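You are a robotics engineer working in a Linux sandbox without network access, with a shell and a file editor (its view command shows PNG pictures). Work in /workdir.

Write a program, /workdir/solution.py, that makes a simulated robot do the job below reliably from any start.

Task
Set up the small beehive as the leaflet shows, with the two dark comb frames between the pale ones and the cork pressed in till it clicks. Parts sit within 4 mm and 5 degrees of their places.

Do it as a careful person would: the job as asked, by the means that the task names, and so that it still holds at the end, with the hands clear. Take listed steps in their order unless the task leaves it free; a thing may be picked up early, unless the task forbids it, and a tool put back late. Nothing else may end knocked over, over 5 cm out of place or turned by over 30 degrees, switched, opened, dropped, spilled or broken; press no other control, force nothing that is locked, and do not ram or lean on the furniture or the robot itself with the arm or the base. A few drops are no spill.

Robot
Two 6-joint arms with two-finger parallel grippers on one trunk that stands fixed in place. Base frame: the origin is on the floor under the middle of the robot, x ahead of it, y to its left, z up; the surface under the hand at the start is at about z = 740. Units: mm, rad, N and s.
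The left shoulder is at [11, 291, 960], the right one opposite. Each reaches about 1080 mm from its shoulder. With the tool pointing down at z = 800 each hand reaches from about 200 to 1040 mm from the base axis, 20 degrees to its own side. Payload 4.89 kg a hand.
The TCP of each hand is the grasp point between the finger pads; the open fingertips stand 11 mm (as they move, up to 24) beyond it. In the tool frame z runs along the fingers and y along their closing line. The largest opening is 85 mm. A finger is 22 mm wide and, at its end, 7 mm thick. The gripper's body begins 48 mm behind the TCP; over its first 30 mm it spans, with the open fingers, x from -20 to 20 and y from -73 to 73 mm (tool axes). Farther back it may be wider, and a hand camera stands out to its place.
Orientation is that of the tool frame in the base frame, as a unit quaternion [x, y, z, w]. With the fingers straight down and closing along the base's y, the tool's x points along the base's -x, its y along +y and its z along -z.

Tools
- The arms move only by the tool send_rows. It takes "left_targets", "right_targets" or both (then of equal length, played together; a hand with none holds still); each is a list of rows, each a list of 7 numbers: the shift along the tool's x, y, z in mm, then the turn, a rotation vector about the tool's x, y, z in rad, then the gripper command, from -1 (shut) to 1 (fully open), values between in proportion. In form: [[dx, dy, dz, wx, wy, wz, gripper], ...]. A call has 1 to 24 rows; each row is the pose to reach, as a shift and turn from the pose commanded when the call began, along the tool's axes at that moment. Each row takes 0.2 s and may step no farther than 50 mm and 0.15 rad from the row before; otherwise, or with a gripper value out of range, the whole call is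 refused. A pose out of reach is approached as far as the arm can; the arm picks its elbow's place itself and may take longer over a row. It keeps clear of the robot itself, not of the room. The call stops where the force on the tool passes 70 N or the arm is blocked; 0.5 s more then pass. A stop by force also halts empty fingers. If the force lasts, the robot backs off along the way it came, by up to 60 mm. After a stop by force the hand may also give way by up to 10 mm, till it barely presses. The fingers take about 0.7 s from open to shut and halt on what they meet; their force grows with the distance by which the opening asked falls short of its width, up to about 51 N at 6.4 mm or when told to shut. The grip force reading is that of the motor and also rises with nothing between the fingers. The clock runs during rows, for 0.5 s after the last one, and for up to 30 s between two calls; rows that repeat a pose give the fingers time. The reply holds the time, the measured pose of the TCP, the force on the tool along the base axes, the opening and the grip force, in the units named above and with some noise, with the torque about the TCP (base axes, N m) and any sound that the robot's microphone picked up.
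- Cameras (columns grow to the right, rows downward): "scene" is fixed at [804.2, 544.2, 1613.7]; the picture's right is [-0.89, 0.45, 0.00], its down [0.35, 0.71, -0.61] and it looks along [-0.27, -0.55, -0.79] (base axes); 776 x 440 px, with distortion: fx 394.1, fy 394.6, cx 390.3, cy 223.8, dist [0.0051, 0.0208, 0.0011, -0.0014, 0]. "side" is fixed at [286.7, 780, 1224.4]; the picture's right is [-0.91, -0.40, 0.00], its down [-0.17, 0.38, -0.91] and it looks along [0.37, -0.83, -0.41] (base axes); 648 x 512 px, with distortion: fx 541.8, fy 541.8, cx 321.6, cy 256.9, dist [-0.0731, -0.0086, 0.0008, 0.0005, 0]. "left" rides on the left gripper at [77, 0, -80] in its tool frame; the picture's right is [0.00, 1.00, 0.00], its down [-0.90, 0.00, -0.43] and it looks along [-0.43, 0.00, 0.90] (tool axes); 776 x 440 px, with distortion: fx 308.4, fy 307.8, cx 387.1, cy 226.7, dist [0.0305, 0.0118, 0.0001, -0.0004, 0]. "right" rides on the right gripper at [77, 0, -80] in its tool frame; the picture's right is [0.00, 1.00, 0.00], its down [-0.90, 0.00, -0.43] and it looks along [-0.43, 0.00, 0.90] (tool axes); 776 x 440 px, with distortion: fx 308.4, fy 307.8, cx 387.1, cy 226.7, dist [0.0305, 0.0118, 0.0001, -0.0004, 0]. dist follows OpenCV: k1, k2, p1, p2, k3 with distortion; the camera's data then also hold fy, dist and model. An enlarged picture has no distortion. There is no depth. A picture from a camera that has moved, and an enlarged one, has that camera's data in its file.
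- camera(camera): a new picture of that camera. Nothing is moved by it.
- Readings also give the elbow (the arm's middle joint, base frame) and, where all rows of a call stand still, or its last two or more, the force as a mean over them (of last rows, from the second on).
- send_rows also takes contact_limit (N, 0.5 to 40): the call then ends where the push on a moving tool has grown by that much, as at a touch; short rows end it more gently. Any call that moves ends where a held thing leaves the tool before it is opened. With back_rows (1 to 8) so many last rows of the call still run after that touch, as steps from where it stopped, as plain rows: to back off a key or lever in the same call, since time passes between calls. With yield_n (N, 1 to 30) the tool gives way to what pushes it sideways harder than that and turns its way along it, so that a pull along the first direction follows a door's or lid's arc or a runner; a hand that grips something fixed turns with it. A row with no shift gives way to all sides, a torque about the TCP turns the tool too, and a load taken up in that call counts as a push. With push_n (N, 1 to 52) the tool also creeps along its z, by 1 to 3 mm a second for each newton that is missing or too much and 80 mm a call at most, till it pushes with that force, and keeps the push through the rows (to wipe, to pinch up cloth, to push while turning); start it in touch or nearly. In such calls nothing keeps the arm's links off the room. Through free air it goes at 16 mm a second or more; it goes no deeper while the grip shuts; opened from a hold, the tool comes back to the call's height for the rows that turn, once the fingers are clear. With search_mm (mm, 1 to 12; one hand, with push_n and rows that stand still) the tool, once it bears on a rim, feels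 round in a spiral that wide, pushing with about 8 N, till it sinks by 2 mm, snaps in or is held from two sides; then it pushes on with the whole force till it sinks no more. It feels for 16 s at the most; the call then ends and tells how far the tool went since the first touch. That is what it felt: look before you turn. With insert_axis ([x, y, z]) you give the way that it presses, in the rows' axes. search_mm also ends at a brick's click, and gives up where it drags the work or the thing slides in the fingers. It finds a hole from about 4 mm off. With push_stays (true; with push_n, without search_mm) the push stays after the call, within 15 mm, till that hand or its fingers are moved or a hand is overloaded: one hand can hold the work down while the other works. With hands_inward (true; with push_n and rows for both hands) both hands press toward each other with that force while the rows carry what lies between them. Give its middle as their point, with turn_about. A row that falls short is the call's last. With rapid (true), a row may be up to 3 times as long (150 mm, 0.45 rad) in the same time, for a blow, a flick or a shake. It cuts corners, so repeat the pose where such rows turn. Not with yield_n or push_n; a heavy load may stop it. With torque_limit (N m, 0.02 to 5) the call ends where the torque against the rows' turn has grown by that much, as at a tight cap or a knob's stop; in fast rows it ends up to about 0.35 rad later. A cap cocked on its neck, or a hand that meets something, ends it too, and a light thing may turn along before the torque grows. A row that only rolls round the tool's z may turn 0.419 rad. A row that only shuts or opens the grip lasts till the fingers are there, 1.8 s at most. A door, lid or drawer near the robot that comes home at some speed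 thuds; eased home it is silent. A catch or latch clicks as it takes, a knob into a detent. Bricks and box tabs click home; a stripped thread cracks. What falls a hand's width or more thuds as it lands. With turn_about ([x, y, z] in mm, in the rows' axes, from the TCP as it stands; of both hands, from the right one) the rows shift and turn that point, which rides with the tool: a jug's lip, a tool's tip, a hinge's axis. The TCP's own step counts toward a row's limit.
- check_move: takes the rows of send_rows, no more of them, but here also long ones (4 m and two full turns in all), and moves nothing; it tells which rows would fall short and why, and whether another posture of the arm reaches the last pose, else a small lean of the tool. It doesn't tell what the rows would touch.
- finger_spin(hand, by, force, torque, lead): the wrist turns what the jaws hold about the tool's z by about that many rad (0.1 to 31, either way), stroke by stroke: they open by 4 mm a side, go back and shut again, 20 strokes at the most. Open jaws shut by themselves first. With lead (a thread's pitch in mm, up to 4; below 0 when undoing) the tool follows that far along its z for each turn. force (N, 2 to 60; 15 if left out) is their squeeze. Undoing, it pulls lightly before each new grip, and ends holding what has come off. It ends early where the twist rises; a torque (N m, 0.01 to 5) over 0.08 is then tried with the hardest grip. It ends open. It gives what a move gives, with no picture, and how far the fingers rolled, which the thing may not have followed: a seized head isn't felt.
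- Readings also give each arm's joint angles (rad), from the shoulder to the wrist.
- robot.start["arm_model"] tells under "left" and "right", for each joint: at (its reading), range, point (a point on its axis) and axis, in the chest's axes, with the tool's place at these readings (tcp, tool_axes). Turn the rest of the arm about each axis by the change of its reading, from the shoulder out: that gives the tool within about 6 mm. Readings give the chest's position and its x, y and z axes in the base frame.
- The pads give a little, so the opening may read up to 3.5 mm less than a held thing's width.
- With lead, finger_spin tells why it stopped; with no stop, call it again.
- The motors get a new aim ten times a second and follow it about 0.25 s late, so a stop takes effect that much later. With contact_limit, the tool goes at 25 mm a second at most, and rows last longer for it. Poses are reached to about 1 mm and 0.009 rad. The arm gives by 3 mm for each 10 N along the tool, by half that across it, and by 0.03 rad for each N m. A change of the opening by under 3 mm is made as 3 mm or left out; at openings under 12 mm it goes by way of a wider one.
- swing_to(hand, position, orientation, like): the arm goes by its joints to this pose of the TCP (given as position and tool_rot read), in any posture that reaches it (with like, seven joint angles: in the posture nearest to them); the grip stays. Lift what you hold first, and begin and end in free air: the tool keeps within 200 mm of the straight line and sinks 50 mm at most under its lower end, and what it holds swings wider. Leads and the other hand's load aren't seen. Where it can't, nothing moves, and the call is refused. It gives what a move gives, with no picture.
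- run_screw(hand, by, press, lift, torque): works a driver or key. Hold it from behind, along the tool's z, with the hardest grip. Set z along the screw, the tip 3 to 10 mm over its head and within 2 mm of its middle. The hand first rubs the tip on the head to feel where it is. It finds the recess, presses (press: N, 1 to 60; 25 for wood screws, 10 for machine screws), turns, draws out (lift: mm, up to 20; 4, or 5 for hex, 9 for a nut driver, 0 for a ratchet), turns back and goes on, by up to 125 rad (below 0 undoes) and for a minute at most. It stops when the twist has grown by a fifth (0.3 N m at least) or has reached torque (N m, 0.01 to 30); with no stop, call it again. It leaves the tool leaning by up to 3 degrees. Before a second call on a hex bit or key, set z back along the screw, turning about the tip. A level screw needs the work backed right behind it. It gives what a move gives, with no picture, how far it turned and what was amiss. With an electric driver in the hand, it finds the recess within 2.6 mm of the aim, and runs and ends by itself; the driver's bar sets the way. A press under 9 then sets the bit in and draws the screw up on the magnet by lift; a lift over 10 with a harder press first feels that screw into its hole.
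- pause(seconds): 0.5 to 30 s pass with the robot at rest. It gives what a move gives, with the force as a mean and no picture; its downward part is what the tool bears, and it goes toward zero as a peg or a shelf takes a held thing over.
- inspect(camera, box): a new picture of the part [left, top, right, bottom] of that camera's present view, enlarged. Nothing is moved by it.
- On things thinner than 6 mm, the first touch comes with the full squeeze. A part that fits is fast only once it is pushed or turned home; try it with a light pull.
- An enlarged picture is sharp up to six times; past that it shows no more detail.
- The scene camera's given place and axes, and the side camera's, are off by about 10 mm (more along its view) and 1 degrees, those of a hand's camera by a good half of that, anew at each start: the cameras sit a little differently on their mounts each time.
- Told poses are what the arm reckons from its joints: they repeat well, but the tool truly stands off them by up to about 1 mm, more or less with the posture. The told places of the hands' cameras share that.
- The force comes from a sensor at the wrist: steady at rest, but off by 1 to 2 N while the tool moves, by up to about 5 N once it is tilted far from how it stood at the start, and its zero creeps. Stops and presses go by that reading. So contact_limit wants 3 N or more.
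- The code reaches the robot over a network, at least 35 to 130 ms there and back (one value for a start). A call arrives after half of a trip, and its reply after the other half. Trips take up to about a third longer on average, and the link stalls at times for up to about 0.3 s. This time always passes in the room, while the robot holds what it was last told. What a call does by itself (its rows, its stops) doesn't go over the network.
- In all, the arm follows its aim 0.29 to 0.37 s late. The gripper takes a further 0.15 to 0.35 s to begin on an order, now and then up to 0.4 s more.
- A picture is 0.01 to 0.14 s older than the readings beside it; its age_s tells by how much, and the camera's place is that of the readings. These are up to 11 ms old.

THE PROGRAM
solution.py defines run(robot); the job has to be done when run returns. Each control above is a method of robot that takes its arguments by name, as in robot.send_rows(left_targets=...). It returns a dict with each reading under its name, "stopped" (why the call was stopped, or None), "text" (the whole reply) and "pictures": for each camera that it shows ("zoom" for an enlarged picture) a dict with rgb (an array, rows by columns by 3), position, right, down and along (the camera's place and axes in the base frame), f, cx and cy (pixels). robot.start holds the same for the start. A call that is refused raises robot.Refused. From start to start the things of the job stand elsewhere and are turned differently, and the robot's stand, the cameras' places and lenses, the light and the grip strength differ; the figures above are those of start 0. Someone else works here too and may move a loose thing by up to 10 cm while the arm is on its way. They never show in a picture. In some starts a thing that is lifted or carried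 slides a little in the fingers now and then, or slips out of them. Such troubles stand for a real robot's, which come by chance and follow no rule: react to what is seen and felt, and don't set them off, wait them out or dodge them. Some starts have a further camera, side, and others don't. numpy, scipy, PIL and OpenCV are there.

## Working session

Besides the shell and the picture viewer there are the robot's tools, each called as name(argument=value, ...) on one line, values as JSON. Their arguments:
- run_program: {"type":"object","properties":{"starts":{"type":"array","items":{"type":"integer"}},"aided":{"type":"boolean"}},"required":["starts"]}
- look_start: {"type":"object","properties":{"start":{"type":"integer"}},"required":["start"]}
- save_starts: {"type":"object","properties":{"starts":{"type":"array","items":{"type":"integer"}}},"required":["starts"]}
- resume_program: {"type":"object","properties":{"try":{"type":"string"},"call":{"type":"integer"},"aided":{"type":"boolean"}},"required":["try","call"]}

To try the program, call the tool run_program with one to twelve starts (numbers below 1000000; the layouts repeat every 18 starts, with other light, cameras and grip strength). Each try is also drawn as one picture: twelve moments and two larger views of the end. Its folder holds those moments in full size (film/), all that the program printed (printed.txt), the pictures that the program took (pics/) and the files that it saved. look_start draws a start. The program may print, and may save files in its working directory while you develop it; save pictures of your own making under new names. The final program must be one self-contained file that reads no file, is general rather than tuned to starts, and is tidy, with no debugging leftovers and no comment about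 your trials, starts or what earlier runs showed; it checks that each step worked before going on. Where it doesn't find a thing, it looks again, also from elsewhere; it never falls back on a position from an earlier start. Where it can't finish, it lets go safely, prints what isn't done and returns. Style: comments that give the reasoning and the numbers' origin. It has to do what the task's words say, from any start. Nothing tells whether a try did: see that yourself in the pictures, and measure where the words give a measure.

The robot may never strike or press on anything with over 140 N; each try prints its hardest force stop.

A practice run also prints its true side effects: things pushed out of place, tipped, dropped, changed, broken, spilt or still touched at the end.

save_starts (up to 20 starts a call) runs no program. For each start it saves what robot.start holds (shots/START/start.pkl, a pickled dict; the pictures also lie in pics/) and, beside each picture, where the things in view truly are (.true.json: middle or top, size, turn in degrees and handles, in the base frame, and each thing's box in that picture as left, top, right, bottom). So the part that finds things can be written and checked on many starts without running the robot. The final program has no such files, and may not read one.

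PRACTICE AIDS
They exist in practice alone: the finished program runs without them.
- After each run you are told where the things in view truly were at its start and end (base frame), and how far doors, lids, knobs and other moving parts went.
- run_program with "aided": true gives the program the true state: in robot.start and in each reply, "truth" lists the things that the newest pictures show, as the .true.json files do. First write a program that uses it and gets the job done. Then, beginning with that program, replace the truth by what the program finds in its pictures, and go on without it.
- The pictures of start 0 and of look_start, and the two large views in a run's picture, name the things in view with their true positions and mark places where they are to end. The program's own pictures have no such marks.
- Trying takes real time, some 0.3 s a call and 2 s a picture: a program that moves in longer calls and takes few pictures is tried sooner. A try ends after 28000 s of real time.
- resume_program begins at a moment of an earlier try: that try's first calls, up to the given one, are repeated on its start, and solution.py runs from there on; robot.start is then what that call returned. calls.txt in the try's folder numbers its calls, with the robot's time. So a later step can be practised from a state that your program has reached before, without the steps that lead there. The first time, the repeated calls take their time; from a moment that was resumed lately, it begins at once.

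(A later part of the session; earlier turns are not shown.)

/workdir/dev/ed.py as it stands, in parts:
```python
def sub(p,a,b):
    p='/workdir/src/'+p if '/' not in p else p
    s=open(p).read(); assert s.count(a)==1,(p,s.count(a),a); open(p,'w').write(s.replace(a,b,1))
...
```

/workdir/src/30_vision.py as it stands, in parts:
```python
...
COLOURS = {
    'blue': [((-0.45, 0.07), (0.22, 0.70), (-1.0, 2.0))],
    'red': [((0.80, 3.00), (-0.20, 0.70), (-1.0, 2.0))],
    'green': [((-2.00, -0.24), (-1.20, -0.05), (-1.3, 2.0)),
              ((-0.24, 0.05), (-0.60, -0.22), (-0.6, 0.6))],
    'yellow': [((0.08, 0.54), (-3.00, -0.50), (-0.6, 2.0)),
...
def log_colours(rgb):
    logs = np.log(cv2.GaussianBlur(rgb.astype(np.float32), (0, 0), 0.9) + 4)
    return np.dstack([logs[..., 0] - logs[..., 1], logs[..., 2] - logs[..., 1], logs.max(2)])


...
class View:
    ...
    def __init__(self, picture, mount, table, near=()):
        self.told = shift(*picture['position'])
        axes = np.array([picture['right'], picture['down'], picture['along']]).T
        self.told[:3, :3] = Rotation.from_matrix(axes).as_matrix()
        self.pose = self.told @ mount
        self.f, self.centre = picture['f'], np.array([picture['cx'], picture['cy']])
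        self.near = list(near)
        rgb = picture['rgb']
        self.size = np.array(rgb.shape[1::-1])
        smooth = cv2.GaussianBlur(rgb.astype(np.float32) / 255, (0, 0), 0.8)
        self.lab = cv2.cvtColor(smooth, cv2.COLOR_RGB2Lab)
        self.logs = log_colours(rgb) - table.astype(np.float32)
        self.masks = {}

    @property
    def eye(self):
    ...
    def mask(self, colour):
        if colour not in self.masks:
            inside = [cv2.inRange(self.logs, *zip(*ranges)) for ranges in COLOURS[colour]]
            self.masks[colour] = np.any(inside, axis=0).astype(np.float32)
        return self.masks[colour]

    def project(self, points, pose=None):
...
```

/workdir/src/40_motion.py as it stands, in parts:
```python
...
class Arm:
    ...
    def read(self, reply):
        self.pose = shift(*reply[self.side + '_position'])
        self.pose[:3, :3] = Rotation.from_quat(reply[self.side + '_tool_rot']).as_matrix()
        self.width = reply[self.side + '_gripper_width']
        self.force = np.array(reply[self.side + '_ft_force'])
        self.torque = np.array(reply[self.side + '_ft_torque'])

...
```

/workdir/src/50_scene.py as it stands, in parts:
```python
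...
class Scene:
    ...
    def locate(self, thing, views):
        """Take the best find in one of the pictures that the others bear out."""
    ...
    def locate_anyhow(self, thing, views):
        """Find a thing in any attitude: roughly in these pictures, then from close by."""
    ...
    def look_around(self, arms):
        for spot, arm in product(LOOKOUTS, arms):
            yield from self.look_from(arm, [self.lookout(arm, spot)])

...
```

```bash
cd /workdir && cat src/60_task*
```

```text
# ---------------------------------------------------------------------------
# The job.
# ---------------------------------------------------------------------------

# How freely a held part may sit, along the tool's axes: the pads fix its y and two of its
# turns, but it may slide along them and swing about the closing line.
IN_HAND = np.array([8, 0.7, 8, 0.006, 0.15, 0.01])
# A part is first looked at from this far back, where the fingers don't hide it.
STAND_OFF = 110.0
# The hands meet this high, in the middle, and this far in from the table's near edge.
MEETING_Z, MEETING_IN = 1000.0, 170.0
# Where a part catches, it is tried again so far aside (box axes); the play is 1 mm.
NUDGES = ((0, 0), (0, 0), (0, 1), (0, -1), (1, 0), (-1, 0))
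# Where a part hides the box, it is first held so far aside and up (box axes) for a look.
GLANCES = [(0, 0, 0)] + [(far * np.cos(a), far * np.sin(a), 20) for far in (50, 110, 190)
                         for a in np.arange(8) * np.pi / 4]
# Things are known to about 1 mm and the arm is true to 1 mm, so this clearance is scant.
TIGHT = 3.0
ATTEMPTS = 8
ALONG_X = (-np.pi / 2, np.pi / 2)  # the yaws at which the fingers close along a spot's x


def best_of(options, trouble):
    """The option, given as (score, ...), with the highest score."""
    score, *best = max(options, key=lambda option: option[0], default=[-np.inf])
    if score == -np.inf:
        raise Setback(trouble)
    return best


def meetings(spot, giver, first, second):
    """Poses of a part at which the two hands on it form a V, each on its own side."""
    a, b = -first.pose[:3, 2], -second.pose[:3, 2]
    if abs(a @ b) > 0.9:
        return []
    up, across = (a + b) / norm(a + b), giver.sign * (a - b) / norm(a - b)
    attitude = np.eye(4)
    attitude[:3, :3] = np.cross(across, up), across, up
    return [spot @ turn(z=yaw * DEG) @ turn(x=tilt * DEG) @ attitude @ shift(*-second.pose[:3, 3])
            for yaw, tilt in product(both_ways(30), both_ways(15))]


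class Job(Scene):
    def __init__(self, robot):
        super().__init__(robot)
        self.parts = parts()
        self.things += self.parts
        self.pale, self.dark, self.frames = self.parts[:2], self.parts[2:4], self.parts[:4]
        self.feeder, self.gate, self.board, self.cork, self.roof = self.parts[4:]

    # Taking stock

    def survey(self):
        """Calibrate both cameras, and find all things."""
        views = []
        for arm in self.arms:
            own = []
            for view in self.look_around([arm]):
                own.append(view)
                # Before the calibration the table may seem 8 mm and half a degree off.
                fit = self.search(self.box, view, freedom=np.array([50, 50, 8, 0.01, 0.01, 0.5]))
                if fit and len(own) > 1:
                    self.box.pose = fit.pose
                    own += self.calibrate(arm, view)
                    break
            else:
                raise Setback(f'the {arm.side} hand does not find the box')
            for view in own:
                view.pose = view.told @ arm.mount
            views += own
        self.table = table_top(views)
        # The large and plain things come first, as they may hide or mimic the others.
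        wanted = (self.roof, self.feeder, self.leaflet, self.rack, self.board, self.gate,
                  self.stand, self.cork)
        for batch in chain([views], ([view] for view in self.look_around(self.arms))):
            for thing in wanted:
                if thing.pose is None:
                    self.find_rack(batch) if thing is self.rack else self.locate(thing, batch)
                # The gate is so light and lopsided that it may lie anyhow.
                if thing is self.gate and thing.pose is None and batch is views:
                    self.locate_anyhow(thing, views)
            if all(thing.pose is not None for thing in wanted):
                return
        if self.rack.pose is None:
            raise Setback('the frames are not to be found')

    def find_rack(self, views):
        """The frames are hard to tell from the rack's wood but from straight above. A dark one
        shows where to look."""
        for find in self.finds(self.dark[0], views)[:3]:
            spot = levelled(find.pose) @ shift(z=RACK_HANG_Z + DARK_FRAME.high[2])
            for _, view in islice(self.hover(spot, ALONG_X), 2):
                if self.read_rack(view, find.pose):
                    return

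    def read_rack(self, view, dark_guess):
        """Find the four slots in a row, about a dark frame, that hold two frames of each kind."""
        dark = max((Fit([view], DARK_FRAME, dark_guess, STANDING, reach=r) for r in (6, 10, 24)),
                   key=lambda fit: fit.quality)
        slots = {k: dark.pose @ shift(RACK_PITCH * k) for k in range(-3, 4)}
        quality = {(k, model): Fit([view], model, slots[k], NEARBY / 2, reach=4).quality
                   for k, model in product(slots, (PALE_FRAME, DARK_FRAME))}
        worst, row = max((min(quality[k, frame.model] for k, frame in zip(row, self.frames)), row)
                         for first in range(-3, 1) for row in permutations(range(first, first + 4)))
        if dark.quality < GOOD_FIT or worst < 0.55:
            return False
        for k, frame in zip(row, self.frames):
            frame.pose = slots[k]
        self.rack.pose = levelled(dark.pose @ shift(RACK_PITCH * np.mean(row)))
        return True

    def see_box(self, view, reaches=(6, 10, 24)):
        """Measure the box anew, as far as it is in sight."""
        seen = self.refit(self.box, view, reaches=reaches)
        if not seen and view.shows(BOX, self.box.pose, self.others(self.box))[1].sum() > 30:
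            self.box.astray = True
            raise Setback('the box is not where it was')
        self.follow_box()

    def follow_box(self):
        for part in self.parts:
            if part.done:
                part.pose = self.box.pose @ part.seat

    def box_sight(self, arm, part, pose, grip):
        """How well the camera would see the box past a part that is held at `pose`, from 0 to 1.
        It takes edges both along and across the box to place it; 12 points of each are ample."""
        others = [(t.model, pose if t is part else t.pose) for t in self.things
                  if t is part or (t.pose is not None and t is not self.box)]
        index, outline, _ = arm.foresee(pose @ grip.pose, grip.width).shows(BOX, self.box.pose, others)
        return min(1, abs(BOX.tangents[index[outline], :2]).sum(0).min() / 12)

    # Planning

    def takings(self, part, arm, grips):
        """The ways for an arm to pick a part up where it lies, as (score, grip); the plain grips
        and the upright hands come first."""
        leans = [np.arccos(np.clip(-part.pose[2, :3] @ grip.pose[:3, 2], -1, 1)) for grip in grips]
        for lean, grip in sorted(zip(leans, grips), key=lambda way: way[0] / 3 + way[1].drawback):
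            pick = part.pose @ grip.pose
            # The arm is true to about 1 mm, so the fingertips stay 2 mm over the table.
            if (lean < 68 * DEG and place(pick, hand_points(grip.width))[:, 2].min() > TABLE_Z + 2
                    and part.admits(grip)):
                poses = [pick @ shift(z=-back) for back in (0, 20, 50, STAND_OFF)]
                poses += [shift(z=up) @ pick for up in (40, part.model.high[2] + 50)]
                score = self.rate(arm, poses, grip.opening, [part]) - lean / 3 - grip.drawback
                if score > -np.inf:
                    yield score, grip

    def least_height(self, part, tool, opening):
        """How high a tool has to stay over this pose, for the fingers to keep off their floor."""
        return part.finger_floor - place(inv(self.box.pose) @ tool, hand_points(round(opening)))[:, 2].min()

    def putting(self, part, arm, grip):
        """The seat that suits this arm and grip best, as (score, seat)."""
        options = []
        for seat in part.seats:
            put, above = self.box.pose @ seat @ grip.pose, self.box.pose @ part.entry @ seat
            # The usual grips are known to fit, though with next to no room.
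            put = shift(z=max(0, self.least_height(part, put, grip.width) + 1)) @ put
            score = min(self.rate(arm, [put], None if grip in part.grips else grip.width + 4, [part]),
                        self.rate(arm, [above @ grip.pose], grip.width, [part]))
            if score > -np.inf:
                options.append((score + self.box_sight(arm, part, above, grip) / 2, seat))
        return max(options, key=lambda option: option[0], default=(-np.inf, None))

    def passings(self, part, giver, first):
        """The ways to pass a part on, as (score, the other hand's grip, the part's pose)."""
        options, taker = [], giver.partner
        spot = shift(np.clip(self.table.corners[:, 0].min() + MEETING_IN, 500, 660), 0, MEETING_Z)
        for second in part.grips:
            fingers = place(inv(first.pose) @ second.pose, hand_points(round(second.opening)))
            clear = whole_hand(round(first.width + 7)).distance(fingers).min()
            if clear > 5:
                score = self.putting(part, taker, second)[0] - second.drawback + min(clear / 15, 1)
                for pose in meetings(spot, giver, first, second):
                    taking = [pose @ second.pose @ shift(z=-back) for back in (0, STAND_OFF)]
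                    options.append((score + self.rate(giver, [pose @ first.pose], first.width, [part])
                                    + self.rate(taker, taking, second.opening, [part]), second, pose))
        return options

    def ways(self, part, arm, grips):
        """The pickings from which a part can get to its seat, as (score, arm, grip)."""
        for score, grip in self.takings(part, arm, grips):
            onward = self.passings(part, arm, grip) if grips is part.first_grips else [
                self.putting(part, arm, grip)]
            score += max((way[0] for way in onward), default=-np.inf)
            if score > -np.inf:
                yield score, arm, grip

    def plan(self, part):
        """The arm and the grip to pick a part up with, that suit the whole way best, if any do."""
        for grips in (part.grips, part.odd_grips, part.first_grips):
            options = [way for arm in self.arms for way in islice(self.ways(part, arm, grips), 20)]
            if options:
                return max(options, key=lambda option: option[0])[1:]
        return None

    def room(self, part, plan):
        """The clearance round the hand as it picks a part up."""
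        if plan is None:
            return 0
        arm, grip = plan
        return self.clearance(arm, part.pose @ grip.pose, grip.opening, [part, arm.partner])

    def clearing(self, part, blocker):
        """The nearest place for a part that hems another in, from which it no longer does."""
        stood, blocker.pose = blocker.pose, None
        plan = self.plan(part)
        room, blocker.pose = self.room(part, plan), stood
        if room < TIGHT:
            return None
        hand = place(part.pose @ plan[1].pose, hand_points(round(plan[1].opening)))
        for far, angle in product((30, 50, 80, 120), np.arange(16) * np.pi / 8):
            pose = shift(far * np.cos(angle), far * np.sin(angle)) @ stood
            points = place(pose, blocker.surface)
            if (self.table.distance(points).max() < -10
                    and blocker.model.distance(place(inv(pose), hand)).min() > 20
                    and all(model.distance(place(inv(at), points)).min() > 10
                            and blocker.model.distance(place(inv(pose) @ at, model.corners)).min() > 10
                            for model, at in self.others(blocker))):
                return pose
        return None

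    # Fetching

    def close_in(self, arm, part, grip, freedom=STANDING):
        """Grip a part, after a look from afar and one from close by."""
        arm.opening, part.astray = grip.opening, True
        for back in (STAND_OFF, 35):
            pose = part.pose @ grip.pose @ shift(z=-back)
            self.go(arm, pose, alone=not arm.partner.held) if back == STAND_OFF else arm.move(pose)
            if not self.refit(part, arm.look(), freedom):
                raise Setback(f'the {part.name} is not where it was')
        arm.move(part.pose @ grip.pose @ shift(z=-28))
        if arm.feel(part.pose @ grip.pose, careful=0, limit=6):
            raise Setback(f'the fingers met something beside the {part.name}')
        arm.take(part, grip.width)
        arm.used = grip
        part.model = part.fallen_model if grip in part.first_grips else part.usual_model

    def lift(self, arm, pose):
        """The pose straight above at which the hand and its part have come free of all things."""
        poses = [shift(z=z) @ pose for z in range(50, 200, 15)]
        poses = [pose for pose in poses if Posture(arm, pose).spare > 0] or poses[:1]
        return next((p for p in poses if self.clearance(arm, p, arm.width) > 25), poses[-1])

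    def make_room(self, part):
        """Shift a part that stands in the way, and is still to be built in anyway."""
        for blocker in (self.roof, self.board, self.feeder):
            if (not blocker.done and blocker is not part and blocker.pose is not None
                    and norm(blocker.middle - part.middle) < blocker.model.radius + 150):
                pose, plan = self.clearing(part, blocker), self.plan(blocker)
                if pose is not None and plan and plan[1] in blocker.grips:
                    self.take_up(blocker, *plan)
                    blocker.home = pose
                    if not self.put_back(plan[0]):
                        raise Setback(f'the {blocker.name} cannot be set down')
                    return True
        return False

    def fetch(self, part):
        plan = self.plan(part)
        if self.room(part, plan) < TIGHT and self.make_room(part):
            plan = self.plan(part)
        if plan is None:
            raise Setback(f'no arm can take the {part.name} as it lies')
        self.take_up(part, *plan)
        return plan[0]

    def take_up(self, part, arm, grip):
        self.close_in(arm, part, grip)
        part.home, taken = part.pose, arm.grasp
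        arm.move(self.lift(arm, arm.pose))
        self.see_held(arm, arm.look())
        # A grip that has lost half its depth might not last the way.
        slid = (arm.grasp @ inv(taken))[2, 3]
        if slid > 9 and grip in part.grips and self.put_back(arm):
            raise Setback(f'the {part.name} slid in the fingers')

    def put_back(self, arm):
        """Set the held part down where it was picked up; tells whether it got there."""
        home = arm.held.home @ inv(arm.grasp)
        above = self.lift(arm, home)
        self.go(arm, above)
        arm.feel(shift(z=-4) @ home, careful=12)
        if gap(arm.pose, home)[0] > 5:
            arm.move(above)
            return False
        arm.held.astray = False
        arm.release()
        self.get_clear(arm)
        return True

    def hand_over(self, giver):
        part, taker = giver.held, giver.partner
        grip, pose = best_of(self.passings(part, giver, giver.used),
                             f'the {part.name} cannot be passed on')
        self.go(giver, pose @ inv(giver.grasp))
        self.see_held(giver, giver.look())
        # The two arms agree to about 1 mm and a degree.
        self.close_in(taker, part, grip, np.array([3, 3, 3, 0.03, 0.03, 0.03]))
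        giver.held = None
        giver.grip(giver.used.width + 12)
        giver.back_off(STAND_OFF)
        self.see_held(taker, taker.look())
        return taker

    def see_held(self, arm, view):
        """Measure how the part sits in the fingers; it may have swung round between them."""
        part, freedom = arm.held, IN_HAND.copy()
        if arm.used in part.first_grips:
            freedom[3:] = 0.1  # narrow edges don't settle it
        elif part is self.board:
            freedom[5] = 0.1  # its collar is round
        if not self.refit(part, view, freedom, arm.pose):
            pads = arm.pose @ shift(z=fingertips(arm.width) - 8)
            fit = max((Fit([view], part.model, pads @ turn(y=swing * DEG) @ inv(pads) @ part.pose,
                           freedom, arm.pose, self.others(part)) for swing in range(-90, 91, 10)),
                      key=lambda fit: fit.quality * min(fit.support, 60))
            if fit.quality < 0.6 or fit.support < 20:
                raise Setback(f'the {part.name} does not sit in the fingers as it did')
            part.pose = fit.pose
        arm.grasp = inv(arm.pose) @ part.pose

    # Building in

    def goal(self, arm, height, nudge=(0, 0)):
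        """The tool's pose that holds its part this high over the seat."""
        return self.box.pose @ shift(*nudge, height) @ arm.held.seat @ inv(arm.grasp)

    def height(self, part):
        return (inv(self.box.pose @ part.seat) @ part.pose)[2, 3]

    def bring(self, arm):
        """Carry the part to the box, and make sure that this stands where it did."""
        part = arm.held
        part.seat, = best_of([self.putting(part, arm, arm.used)], f'the {part.name} cannot be put in')
        options = []
        for glance in GLANCES:
            aside = self.box.pose @ shift(*glance) @ part.entry @ part.seat
            pose = aside @ inv(arm.grasp)
            options.append((self.rate(arm, [pose], arm.width) - norm(glance) / 200
                            + 3 * self.box_sight(arm, part, aside, arm.used), pose))
        self.go(arm, *best_of(options, f'the {arm.side} arm does not reach the box'))
        view = arm.look()
        self.see_held(arm, view)
        self.see_box(view)
        self.go(arm, self.box.pose @ part.entry @ part.seat @ inv(arm.grasp))

    def line_up(self, arm, height, nudge):
        """Hold the part over its seat; part and box are measured in the same picture, so
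        the errors of the camera's and the arm's place drop out."""
        for _ in range(3):
            arm.move(self.goal(arm, height, nudge))
            view = arm.look()
            self.see_held(arm, view)
            self.see_box(view, ())
            off, askew = gap(arm.held.pose, self.goal(arm, height, nudge) @ arm.grasp)
            if off < 2 and askew < 1 * DEG:
                return

    def lower(self, arm, check, below):
        """Take the part from one height down to the next, or, if that is 0, onto its seat."""
        part = arm.held
        for nudge in NUDGES:
            self.line_up(arm, check, nudge)
            # It is aimed 4 mm under the seat, so that the touch tells when it is there.
            lowest = max(below or -4, self.least_height(part, self.goal(arm, 0), arm.width))
            touched = arm.feel(self.goal(arm, lowest, nudge), careful=12)
            if not touched or self.height(part) < max(lowest, 0) + 2.5:
                return
        raise Setback(f'the {part.name} catches {self.height(part):.0f} mm above its seat')

    def press_cork(self, arm):
        """Press on the cork with shut fingers, harder step by step, until it clicks."""
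        arm.back_off(25)
        arm.grip(0)
        arm.feel(arm.pose @ shift(z=18))
        # Such fits take up to 45 N; 52 N is the most that a call may ask.
        for force in (15, 28, 40, 52, 52):
            self.cork.done = 'snap' in arm.heard or 'click' in arm.heard
            if self.cork.done:
                break
            arm.send([arm.aim] * 6, push_n=force)
        # The arm gives under the push, and has to unbend before it moves on.
        arm.send([arm.aim] * 8, push_n=1)

    def put_in(self, arm):
        part = arm.held
        self.bring(arm)
        arm.heard = ''
        for check, below in zip(part.checks, (*part.checks[1:], 0)):
            self.lower(arm, check, below)
        arm.release()
        if part is self.cork:
            self.press_cork(arm)
        arm.back_off(STAND_OFF)
        self.check_seated(arm, part)
        if not part.done:
            raise Setback(f'the {part.name} is not home')

    def check_seated(self, arm, part):
        """Two pictures, 80 mm apart, tell the part's height as well as its place."""
        views = [arm.look()]
        sides = [arm.pose @ shift(y=side) for side in (-80, 80)]
        self.go(arm, max(sides, key=lambda pose: self.rate(arm, [pose], arm.width)))
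        views.append(arm.look())
        for view in views:
            self.see_box(view, [6])
        seat, top = self.box.pose @ part.seat, shift(z=part.model.high[2])
        fit = Fit(views, part.usual_model, seat, NEARBY * [2, 2, 2, 1, 1, 1], None, self.others(part), 4)
        off, askew = gap(seat @ top, fit.pose @ top)
        print('   SEATED', part.name, round(fit.quality, 2), (inv(seat @ top) @ fit.pose @ top)[:3, 3], rotvec(inv(seat) @ fit.pose) / DEG)
        # The task allows 4 mm and 5 degrees. The cork looks home before it is: its click counts.
        part.done |= part is not self.cork and fit.quality > 0.5 and off < 3.5 and askew < 4 * DEG
        if part.done:
            part.model, part.pose, part.astray = part.usual_model, seat, False

    # Setbacks

    def get_clear(self, arm):
        """Draw an empty hand back, and lift the hand and what it holds over all things."""
        if not arm.held:
            arm.grip(arm.width + 4)
            if self.clearance(arm, arm.pose, arm.width) < 30:
                arm.back_off(STAND_OFF)
        points = place(arm.pose, hand_points(round(arm.width)))
        if arm.held:
            points = np.vstack([points, place(arm.held.pose, arm.held.surface)])
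        lift = TABLE_Z + RIM_Z + 30 - points[:, 2].min()
        if lift > 0:
            arm.move(shift(z=lift) @ arm.pose)

    def find_again(self, thing):
        """Look for a thing that was moved or has fallen: near its last place, then all over."""
        last, views = thing.pose, []
        near = [] if last is None else self.circle(shift(*thing.middle[:2], TABLE_Z + RIM_Z))
        thing.pose = None
        try:
            for view in chain(near, self.look_around(self.arms)):
                views.append(view)
                if thing is self.box:
                    found = self.locate(thing, [view])
                else:
                    found = len(views) % 3 == 0 and self.locate_anyhow(thing, views[-6:])
                if found:
                    thing.astray = False
                    return
            raise Setback(f'the {thing.name} is not to be found')
        finally:
            thing.pose = last if thing.pose is None else thing.pose

    def recover(self, part):
        """Get the hands clear, and find out how things stand now."""
        for arm in sorted(self.arms, key=lambda arm: arm.held is not None):
            self.get_clear(arm)
        holder = self.holder()
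        if holder and (self.box.astray or holder.held is not part) and not self.put_back(holder):
            raise Setback(f'the {holder.held.name} cannot be put back')
        if self.box.astray:
            for built_in in self.parts:
                built_in.pose = None if built_in.done else built_in.pose
            self.find_again(self.box)
            self.follow_box()
        if self.holder():
            return
        # What slips out just over its seat may well have dropped into it.
        if part.seat is not None and norm((part.pose - self.box.pose @ part.seat)[:2, 3]) < 30:
            spot = levelled(self.box.pose @ part.seat) @ shift(z=RIM_Z - 50)
            for arm, _ in islice(self.hover(spot, ALONG_X), 1):
                self.check_seated(arm, part)
        for thing in self.parts:
            if not thing.done and (thing.astray or thing is part):
                self.find_again(thing)

    def holder(self):
        return next((arm for arm in self.arms if arm.held), None)

    def build_in(self, part, again):
        if again or part.pose is None:
            self.recover(part)
        if not part.done:
            arm = self.holder() or self.fetch(part)
            self.put_in(self.hand_over(arm) if arm.used in part.first_grips else arm)

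    def leave(self):
        """Put down what is still held, and take both hands away."""
        for arm in sorted(self.arms, key=lambda arm: arm.held is not None):
            self.get_clear(arm)
            if arm.held and not self.put_back(arm):
                raise Setback(f'the {arm.held.name} cannot be put back')
        for arm in self.arms:
            self.park(arm)


def persist(step):
    """Try a step, which is told whether this is a renewed try; tells whether it worked at last."""
    for attempt in range(ATTEMPTS):
        try:
            step(attempt > 0)
            return True
        except Setback as trouble:
            print(f'Setback: {trouble}.')
    return False


def run(robot):
    job = Job(robot)
    if persist(lambda again: job.survey()):
        for part in job.parts:
            if not persist(lambda again: job.build_in(part, again)):
                break
    persist(lambda again: job.leave())
    missing = [part.name for part in job.parts if not part.done]
    print('Not built in: ' + ', '.join(missing) + '.' if missing else 'The hive is set up.')
```

```bash
cd /workdir && cat dev/lib.py dev/t_hunt.py dev/t_plan.py dev/vm.py dev/log.sh dev/ed.py; ls runs
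```

```text
import sys,pickle,json,time,glob
sys.path.insert(0,'/workdir/dev')
for f in sorted(glob.glob('/workdir/src/*.py')): exec(compile(open(f).read(),f,'exec'))
from mont import mont
np.set_printoptions(precision=2,suppress=True,linewidth=200)
def overlay(v,rgb,items=(),fits=(),near=False):
    im=rgb.copy()
    for m,T in items:
        idx,_=m.visible(place(inv(T),v.eye))
        for u in v.project(place(T,m.points[idx])):
            if abs(u).max()<5000: cv2.circle(im,(int(round(u[0])),int(round(u[1]))),1,(255,0,255),-1)
    if near:
        for m,T in v.near:
            for s in m.solids:
                P=place(T,s.corners)
                if ((P-v.eye)@v.pose[:3,2]).min()>5: cv2.polylines(im,[cv2.convexHull(v.project(P).astype(np.int32))],True,(0,255,255),1)
    for f in fits:
        for e in f.edges:
            if e.view is v:
                for u,r in zip(e.pixels,e.misfit(f.pose)): cv2.circle(im,(int(round(u[0])),int(round(u[1]))),1,(0,255,0) if abs(r)<1.2 else (255,0,0),-1)
    return im
PAL={'blue':(0,0,255),'red':(255,0,0),'green':(0,255,0),'yellow':(255,255,0),'wood':(230,170,110),'brown':(120,50,0),'white':(255,255,255)}
def labels(v):
    im=np.zeros(v.lab.shape,np.uint8)+60
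    for c,p in PAL.items(): im[v.mask(c)>0]=p
    return im
def truth(s):
    T={}
    for c in ['scene','side','left','right']:
        for t in json.load(open(f'/workdir/shots/{s}/pics/000_{c}.true.json'))['things']: T[(t['name'],tuple(t['centre']))]=t
    return list(T.values())
def shot(s,h):
    st=pickle.load(open(f'/workdir/shots/{s}/start.pkl','rb'))
    p=dict(st['pictures'][h]); K=np.array([[p['f'],0,p['cx']],[0,p['fy'],p['cy']],[0,0,1]]); K2=K.copy(); K2[1,1]=p['f']
    p['rgb']=cv2.undistort(p['rgb'],K,np.array(p['dist']),None,K2)
    T=shift(*st[h+'_position']); T[:3,:3]=Rotation.from_quat(st[h+'_tool_rot']).as_matrix()
    return View(p,np.eye(4),table_colour(p['rgb']),[(hand_model(85),T)]),p['rgb']
def rundir(n):
    a,*b=str(n).split(':'); return glob.glob(f'/workdir/runs/{int(a):03d}_start'+(b[0] if b else '*'))[0]
def load(n,i,mount=None):
    d=pickle.load(open(f'{rundir(n)}/v{i:03d}.pkl','rb')); p=d['pic']; p['rgb']=cv2.imdecode(p['rgb'],1)
    side,pose,w=min(d['hands'],key=lambda h:norm(h[1][:3,3]-p['position']))
    v=View(p,d['mount'] if mount is None else mount[side],d['table'],[(hand_model(round(w)),pose)]); v.rgb=p['rgb']; v.d=d; v.side=side; v.tool=pose; v.n=i
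    return v
def ps(T):
    w=rotvec(T@turn(z=-heading(T)))/DEG
    return f'({T[0,3]:.1f},{T[1,3]:.1f},{T[2,3]:.1f} h{heading(T)/DEG:.1f} t{w[0]:.1f},{w[1]:.1f})'
class FakeRobot:
    start=pickle.load(open('/workdir/shots/0/start.pkl','rb'))
def zoom(v,model,pose,box,k=4,pts=True):
    l,t,r,b=box; im=cv2.resize(v.rgb[t:b,l:r],None,fx=k,fy=k,interpolation=cv2.INTER_CUBIC)
    im=(255*(im/255.)**0.7).astype(np.uint8)
    if pts:
        idx,_=model.visible(place(inv(pose),v.eye))
        for u in v.project(place(pose,model.points[idx])):
            if abs(u).max()<5000: cv2.circle(im,(int(round((u[0]-l+.5)*k-.5)),int(round((u[1]-t+.5)*k-.5))),1,(255,0,255),-1)
    return im
def save(im,name='a'): cv2.imwrite(f'/workdir/pics/{name}.png',im[...,::-1])
def job_at(r,call,view=None):
    S=pickle.load(open(f'{rundir(r)}/state{call:03d}.pkl','rb')); J=Job(FakeRobot)
    for t in J.things: vars(t).update(S['things'][t.name]); t.model=t.fallen_model if t.name in S.get('fallen',()) else t.usual_model
    J.table=Solid(S['table']) if S.get('table') is not None else table_top([load(r,i) for i in range(10)])
    for a,d in zip(J.arms,S['arms']):
        vars(a).update(d); a.held=next((t for t in J.things if t.name==d['held']),None)
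        a.used=(a.held.grips+a.held.odd_grips+list(a.held.first_grips))[d['used']] if a.held else None
        v=load(r,0); a.view=v; a.camera=inv(v.tool)@v.told; a.pose=a.aim=J.lookout(a,PARKING)
        if a.held: a.pose=a.aim=a.held.pose@inv(a.grasp); a.width=a.held_width
    return J
exec(open('/workdir/dev/lib.py').read())
J=Job(FakeRobot); T={t.name:t for t in J.things}
CASES=[('18:0','first pale frame',(17,18,19)),('18:0','feeder',(29,30,31)),('18:0','cork',(35,36,37)),('18:4','first pale frame',(14,15,16)),('18:4','feeder',(26,27,28)),('18:4','cork',(32,33,34)),('18:8','crown board',(56,57,58)),
('18:15','first pale frame',(26,27,28)),('18:15','first dark frame',(32,33,34)),('18:15','feeder',(38,39,40)),('18:15','cork',(44,45,46)),('18:15','gate',(38,39,40)),('14:14','first dark frame',(48,49,50)),('16:28','first pale frame',(15,16,17))]
def case(run,name,idx):
    vs=[load(run,i) for i in idx]; P=vs[-1].d['poses']
    if run=='14:14': name=[n for n in P if P[n] is None][0]
    m=T[name].model; m=FALLEN.get(m,m)
    known=[(T[n].model,p) for n,p in P.items() if p is not None and n!=name]
    table=table_top(vs)
    return vs,name,m,known,table
if __name__=='__main__':
  ims=[]
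  for k,(run,name,idx) in enumerate(CASES):
    if len(sys.argv)>1 and str(k) not in sys.argv[1:]: continue
    vs,name,m,known,table=case(run,name,idx)
    t0=time.time(); f=fit_anyhow(vs,m,known,table)
    tr=[t for v in vs for t in v.d['truth'] if t['name'].split()[-1]==name.split()[-1]]; mid=place(f.pose,m.middle)
    tr=min(tr,key=lambda t:norm(t['centre']-mid),default={'centre':mid*np.nan,'tilt':0})
    print(k,run,name,f'{time.time()-t0:.1f}s q{f.quality:.2f} c{f.cover:.2f}',mid,'err',mid-tr['centre'],'tilt',round(np.arccos(f.pose[2,2])/DEG),tr.get('tilt'))
    v=max(f.edges,key=lambda e:len(e.pixels)).view; im=overlay(v,v.rgb,[(m,f.pose)],[f]); u=v.project(mid).astype(int).clip((110,110),(666,330))
    ims.append(cv2.resize(im[u[1]-110:u[1]+110,u[0]-110:u[0]+110],(310,310)))
  mont(ims,'/workdir/pics/a.png',5,labels=list(range(len(ims))))
exec(open('/workdir/dev/lib.py').read())
import os
seen=set()
for d in sorted(glob.glob('/workdir/runs/0*_start*'),reverse=True):
    st=sorted(glob.glob(d+'/state*.pkl')); s=int(d.split('start')[1]); r=int(os.path.basename(d)[:3])
    if not st or s%18 in seen or (len(sys.argv)>1 and str(s%18) not in sys.argv[1:]): continue
    try: J=job_at(f'{r}:{s}',int(st[0][-7:-4]))
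    except Exception as e: continue
    if any(p.done for p in J.parts): continue
    seen.add(s%18); out=[]
    for p in J.parts:
        t=time.time()
        if p.pose is None: out.append('NONE'); continue
        try:
            pl=J.plan(p)
            if J.room(p,pl)<TIGHT:
                for b in (J.roof,J.board,J.feeder):
                    if not b.done and b is not p and norm(b.middle-p.middle)<b.model.radius+150:
                        q=J.clearing(p,b)
                        if q is not None: out.append(f'[{b.name} by {(q-b.pose)[:2,3]}]'); b.pose=q; pl=J.plan(p); break
            if pl is None: raise Setback('')
            a,g=pl; pick=p.pose@g.pose
            out.append(f"{a.side[0]}{'' if g in p.grips else 'O' if g in p.odd_grips else 'F'}"+(f"(d{g.drawback:.2f} l{np.arccos(-pick[2,2])/DEG:.0f} c{J.clearance(a,pick,g.opening,[p,a.partner]):.0f} {time.time()-t:.0f}s)" if g not in p.grips else ''))
            p.seat=p.seats[0]
        except Setback as e: out.append('FAIL:'+p.name); p.seat=p.seats[0]
        p.done=True; J.follow_box()
    print(s%18,f'table x {J.table.corners[:,0].min():.0f}..{J.table.corners[:,0].max():.0f} y {J.table.corners[:,1].min():.0f}..{J.table.corners[:,1].max():.0f}',*out)
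import sys,cv2,glob
sys.path.insert(0,'/workdir/dev')
from mont import mont
ims=[];lab=[]
for a in sys.argv[1:]:
    if ':' in a:
        r,s=a.split(':'); d=glob.glob(f'/workdir/runs/{int(r):03d}_start{s or "*"}')[0]; tag=s
    else: ims.append(cv2.imread(f'{d}/v{int(a):03d}.jpg')[...,::-1]); lab.append(f'{tag}:{a}')
mont(ims,'/workdir/pics/a.png',labels=lab)
#!/bin/bash
# log.sh RUN:START -> compact log
d=$(ls -d /workdir/runs/$(printf %03d ${1%%:*})_start${1##*:}); grep -v "^  File\|^    [a-z~^].*[(^]\|Traceback\|^    [ ~^]*$\|^     search\|  locate" $d/log.txt | sed 's/the force on the tool changed by as much.*/touch/; s/; the commanded pose.*//; s/contact_limit/cl/' | cut -c1-${2:-190}
def sub(p,a,b):
    p='/workdir/src/'+p if '/' not in p else p
    s=open(p).read(); assert s.count(a)==1,(p,s.count(a),a); open(p,'w').write(s.replace(a,b,1))
def between(p,a,b,new):
    p='/workdir/src/'+p if '/' not in p else p
    s=open(p).read(); assert s.count(a)==1,(p,s.count(a),a); i=s.index(a); j=s.index(b,i+1) if b else len(s); open(p,'w').write(s[:i]+new+s[j:])
002_start0
003_start7
004_start8
005_start8
006_start8
007_start8
008_start0
008_start1
008_start10
008_start11
008_start12
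008_start2
008_start3
008_start4
008_start5
008_start6
008_start7
008_start9
009_start1
009_start13
009_start14
009_start8
010_start8
011_start8
012_start8
013_start8
014_start0
014_start12
014_start13
014_start14
015_start15
016_start18
016_start19
016_start20
016_start21
016_start22
016_start23
016_start24
016_start25
016_start26
016_start27
016_start28
016_start29
017_start29
018_start0
018_start15
018_start4
018_start8
019_start13
019_start15
019_start3
019_start9
```

```bash
cd /workdir && grep -n "\.logs\|\.mask(\|\.masks" src/* dev/lib.py dev/hooks.py && python3 - <<'P'
exec(open('dev/ed.py').read())
sub('30_vision.py',"""        self.logs = log_colours(rgb) - table.astype(np.float32)
        self.masks = {}
""","""        logs = log_colours(rgb) - table.astype(np.float32)
        self.masks = {colour: np.any([cv2.inRange(logs, *zip(*spans)) for spans in ranges], axis=0)
                      for colour, ranges in COLOURS.items()}
""")
sub('30_vision.py',"""        if colour not in self.masks:
            inside = [cv2.inRange(self.logs, *zip(*ranges)) for ranges in COLOURS[colour]]
            self.masks[colour] = np.any(inside, axis=0).astype(np.float32)
        return self.masks[colour]
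""","""        return self.masks[colour].astype(np.float32)
""")
sub('60_task.py',"""                views.append(view)
                if thing is self.box:
                    found = self.locate(thing, [view])
                else:
                    found = len(views) % 3 == 0 and self.locate_anyhow(thing, views[-6:])
""","""                views = views[-5:] + [view]
                if thing is self.box:
                    found = self.locate(thing, [view])
                else:
                    found = count % 3 == 0 and self.locate_anyhow(thing, views)
""")
sub('60_task.py',"for view in chain(near, self.look_around(self.arms)):","for count, view in enumerate(chain(near, self.look_around(self.arms)), 1):")
P
dev/build.sh; (nohup sh -c 'while true; do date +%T; free -m | sed -n 2p; ps -eo rss,cmd --sort=-rss | head -6 | cut -c1-120; sleep 60; done' > /tmp/mem.log 2>&1 &) 
```

```text
src/30_vision.py:50:        self.logs = log_colours(rgb) - table.astype(np.float32)
src/30_vision.py:51:        self.masks = {}
src/30_vision.py:58:        if colour not in self.masks:
src/30_vision.py:59:            inside = [cv2.inRange(self.logs, *zip(*ranges)) for ranges in COLOURS[colour]]
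src/30_vision.py:60:            self.masks[colour] = np.any(inside, axis=0).astype(np.float32)
src/30_vision.py:61:        return self.masks[colour]
src/30_vision.py:142:            mask, step = view.mask(colour), across[own][:, None]
src/30_vision.py:266:    pixels = np.argwhere((view.mask(main) * free)[::2, ::2])[:, ::-1] * 2.0
src/30_vision.py:283:            reduced[scale] = {c: cv2.resize(view.mask(c) * free, None, fx=scale, fy=scale,
src/30_vision.py:308:    greens = [cv2.erode(view.mask('table'), np.ones((7, 7), np.uint8)) for view in views]
src/35_hunt.py:15:            return np.max([view.mask(name)[::2, ::2] for name in names], axis=0)
dev/lib.py:25:    for c,p in PAL.items(): im[v.mask(c)>0]=p
2051 solution.py
```

run_program(starts=[31,33,34,35], aided=true)

```text
start 31: the program ran to its end; ended at 603 s after 299 calls; force stops 0; side effects: none; picture: runs/020_start31/film.png
truly, at the start (base frame, mm): hive box middle [554.0, -93.0, 802.0], turned 84.0 degrees; foundation frame middle [710.0, -265.0, 798.0], turned -90.0 degrees; comb frame middle [710.0, -315.0, 798.0], turned -90.0 degrees; comb frame middle [710.0, -415.0, 798.0], turned -90.0 degrees; foundation frame middle [710.0, -365.0, 798.0], turned -90.0 degrees; syrup feeder middle [763.0, 49.0, 790.0], turned -6.0 degrees; entrance gate middle [568.0, 76.0, 744.0], turned -90.0 degrees; crown board middle [533.0, -355.0, 752.0], turned -100.0 degrees; hive roof middle [558.0, 262.0, 786.0], turned -93.0 degrees; cork middle [778.0, 326.0, 753.0], turned -120.0 degrees
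truly, at the end (base frame, mm): hive box middle [554.0, -93.0, 802.0], turned 84.0 degrees; foundation frame middle [533.0, -171.0, 806.0], turned -96.0 degrees; comb frame middle [536.0, -135.0, 806.0], turned -96.0 degrees; comb frame middle [541.0, -99.0, 806.0], turned -96.0 degrees; foundation frame middle [544.0, -63.0, 806.0], turned -96.0 degrees; syrup feeder middle [549.0, -18.0, 802.0], turned -96.0 degrees; entrance gate middle [626.0, -144.0, 796.0], turned 84.0 degrees; crown board middle [541.0, -92.0, 868.0], turned 84.0 degrees; hive roof middle [541.0, -92.0, 894.0], turned 84.0 degrees; cork middle [541.0, -92.0, 881.0], turned 103.0 degrees
END calls 299 pics 92 sim 603.0 real 1234 cpu 100 missing []

start 33: the program ran to its end; ended at 1222 s after 403 calls; force stops 0; side effects: none; picture: runs/020_start33/film.png
truly, at the start (base frame, mm): hive box middle [579.0, -41.0, 802.0], turned 0.0 degrees; foundation frame middle [610.0, -215.0, 798.0], turned -90.0 degrees; comb frame middle [610.0, -265.0, 798.0], turned -90.0 degrees; comb frame middle [610.0, -365.0, 798.0], turned -90.0 degrees; foundation frame middle [610.0, -315.0, 798.0], turned -90.0 degrees; syrup feeder middle [651.0, 190.0, 790.0], turned 47.0 degrees; entrance gate middle [657.0, 358.0, 766.0], turned 1.0 degrees; crown board middle [438.0, -343.0, 752.0], turned -88.0 degrees; hive roof middle [457.0, 255.0, 786.0], turned -88.0 degrees; cork middle [582.0, 441.0, 753.0], turned 73.0 degrees; leaflet middle [869.0, 244.0, 873.0], turned -80.0 degrees
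truly, at the end (base frame, mm): hive box middle [579.0, -41.0, 802.0], turned 0.0 degrees; foundation frame middle [499.0, -30.0, 806.0], turned 0.0 degrees; comb frame middle [610.0, -265.0, 798.0], turned -90.0 degrees; comb frame middle [610.0, -365.0, 798.0], turned -90.0 degrees; foundation frame middle [608.0, -314.0, 798.0], turned -90.0 degrees; syrup feeder middle [651.0, 190.0, 790.0], turned 47.0 degrees; entrance gate middle [657.0, 358.0, 766.0], turned 1.0 degrees; crown board middle [438.0, -343.0, 752.0], turned -88.0 degrees; hive roof middle [457.0, 255.0, 786.0], turned -88.0 degrees; cork middle [582.0, 441.0, 753.0], turned 73.0 degrees
END calls 403 pics 152 sim 1221.9 real 2270 cpu 486 missing ['second pale frame', 'first dark frame', 'second dark frame', 'feeder', 'gate', 'crown board', 'cork', 'roof']

start 34: the program ran to its end; ended at 595 s after 301 calls; force stops 0; side effects: none; picture: runs/020_start34/film.png
truly, at the start (base frame, mm): hive box middle [606.0, -92.0, 802.0], turned -89.0 degrees; foundation frame middle [710.0, -265.0, 798.0], turned -90.0 degrees; comb frame middle [710.0, -315.0, 798.0], turned -90.0 degrees; comb frame middle [710.0, -415.0, 798.0], turned -90.0 degrees; foundation frame middle [710.0, -365.0, 798.0], turned -90.0 degrees; syrup feeder middle [750.0, 195.0, 790.0], turned -99.0 degrees; entrance gate middle [836.0, -57.0, 744.0], turned -174.0 degrees; crown board middle [533.0, -392.0, 752.0], turned -94.0 degrees; hive roof middle [554.0, 198.0, 786.0], turned -93.0 degrees; cork middle [707.0, 326.0, 753.0], turned 61.0 degrees; leaflet middle [960.0, 280.0, 873.0], turned -81.0 degrees
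truly, at the end (base frame, mm): hive box middle [606.0, -91.0, 802.0], turned -89.0 degrees; foundation frame middle [618.0, -12.0, 806.0], turned -89.0 degrees; comb frame middle [618.0, -48.0, 806.0], turned -89.0 degrees; comb frame middle [619.0, -84.0, 806.0], turned -90.0 degrees; foundation frame middle [619.0, -120.0, 806.0], turned -89.0 degrees; syrup feeder middle [620.0, -165.0, 802.0], turned -89.0 degrees; entrance gate middle [528.0, -50.0, 796.0], turned -89.0 degrees; crown board middle [619.0, -91.0, 868.0], turned -89.0 degrees; hive roof middle [618.0, -90.0, 894.0], turned -89.0 degrees; cork middle [619.0, -91.0, 881.0], turned 34.0 degrees
END calls 301 pics 99 sim 594.5 real 1205 cpu 112 missing []

start 35: the program ran to its end; ended at 583 s after 307 calls; force stops 0; side effects: none; picture: runs/020_start35/film.png
truly, at the start (base frame, mm): hive box middle [486.0, -97.0, 802.0], turned 15.0 degrees; foundation frame middle [610.0, -265.0, 798.0], turned -90.0 degrees; comb frame middle [610.0, -315.0, 798.0], turned -90.0 degrees; comb frame middle [610.0, -415.0, 798.0], turned -90.0 degrees; foundation frame middle [610.0, -365.0, 798.0], turned -90.0 degrees; syrup feeder middle [643.0, 179.0, 790.0], turned 101.0 degrees; entrance gate middle [684.0, 92.0, 744.0], turned 12.0 degrees; crown board middle [434.0, -352.0, 752.0], turned -91.0 degrees; hive roof middle [460.0, 226.0, 786.0], turned -90.0 degrees; cork middle [659.0, 395.0, 753.0], turned 51.0 degrees; leaflet middle [856.0, 193.0, 873.0], turned -82.0 degrees
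truly, at the end (base frame, mm): hive box middle [484.0, -98.0, 802.0], turned 15.0 degrees; foundation frame middle [404.0, -105.0, 806.0], turned 15.0 degrees; comb frame middle [439.0, -97.0, 806.0], turned 15.0 degrees; comb frame middle [474.0, -87.0, 806.0], turned 15.0 degrees; foundation frame middle [509.0, -78.0, 806.0], turned 15.0 degrees; syrup feeder middle [552.0, -66.0, 802.0], turned 15.0 degrees; entrance gate middle [463.0, -184.0, 796.0], turned 15.0 degrees; crown board middle [481.0, -85.0, 868.0], turned 15.0 degrees; hive roof middle [481.0, -86.0, 894.0], turned -165.0 degrees; cork middle [481.0, -85.0, 881.0], turned 2.0 degrees
END calls 307 pics 99 sim 582.9 real 1240 cpu 99 missing []
```

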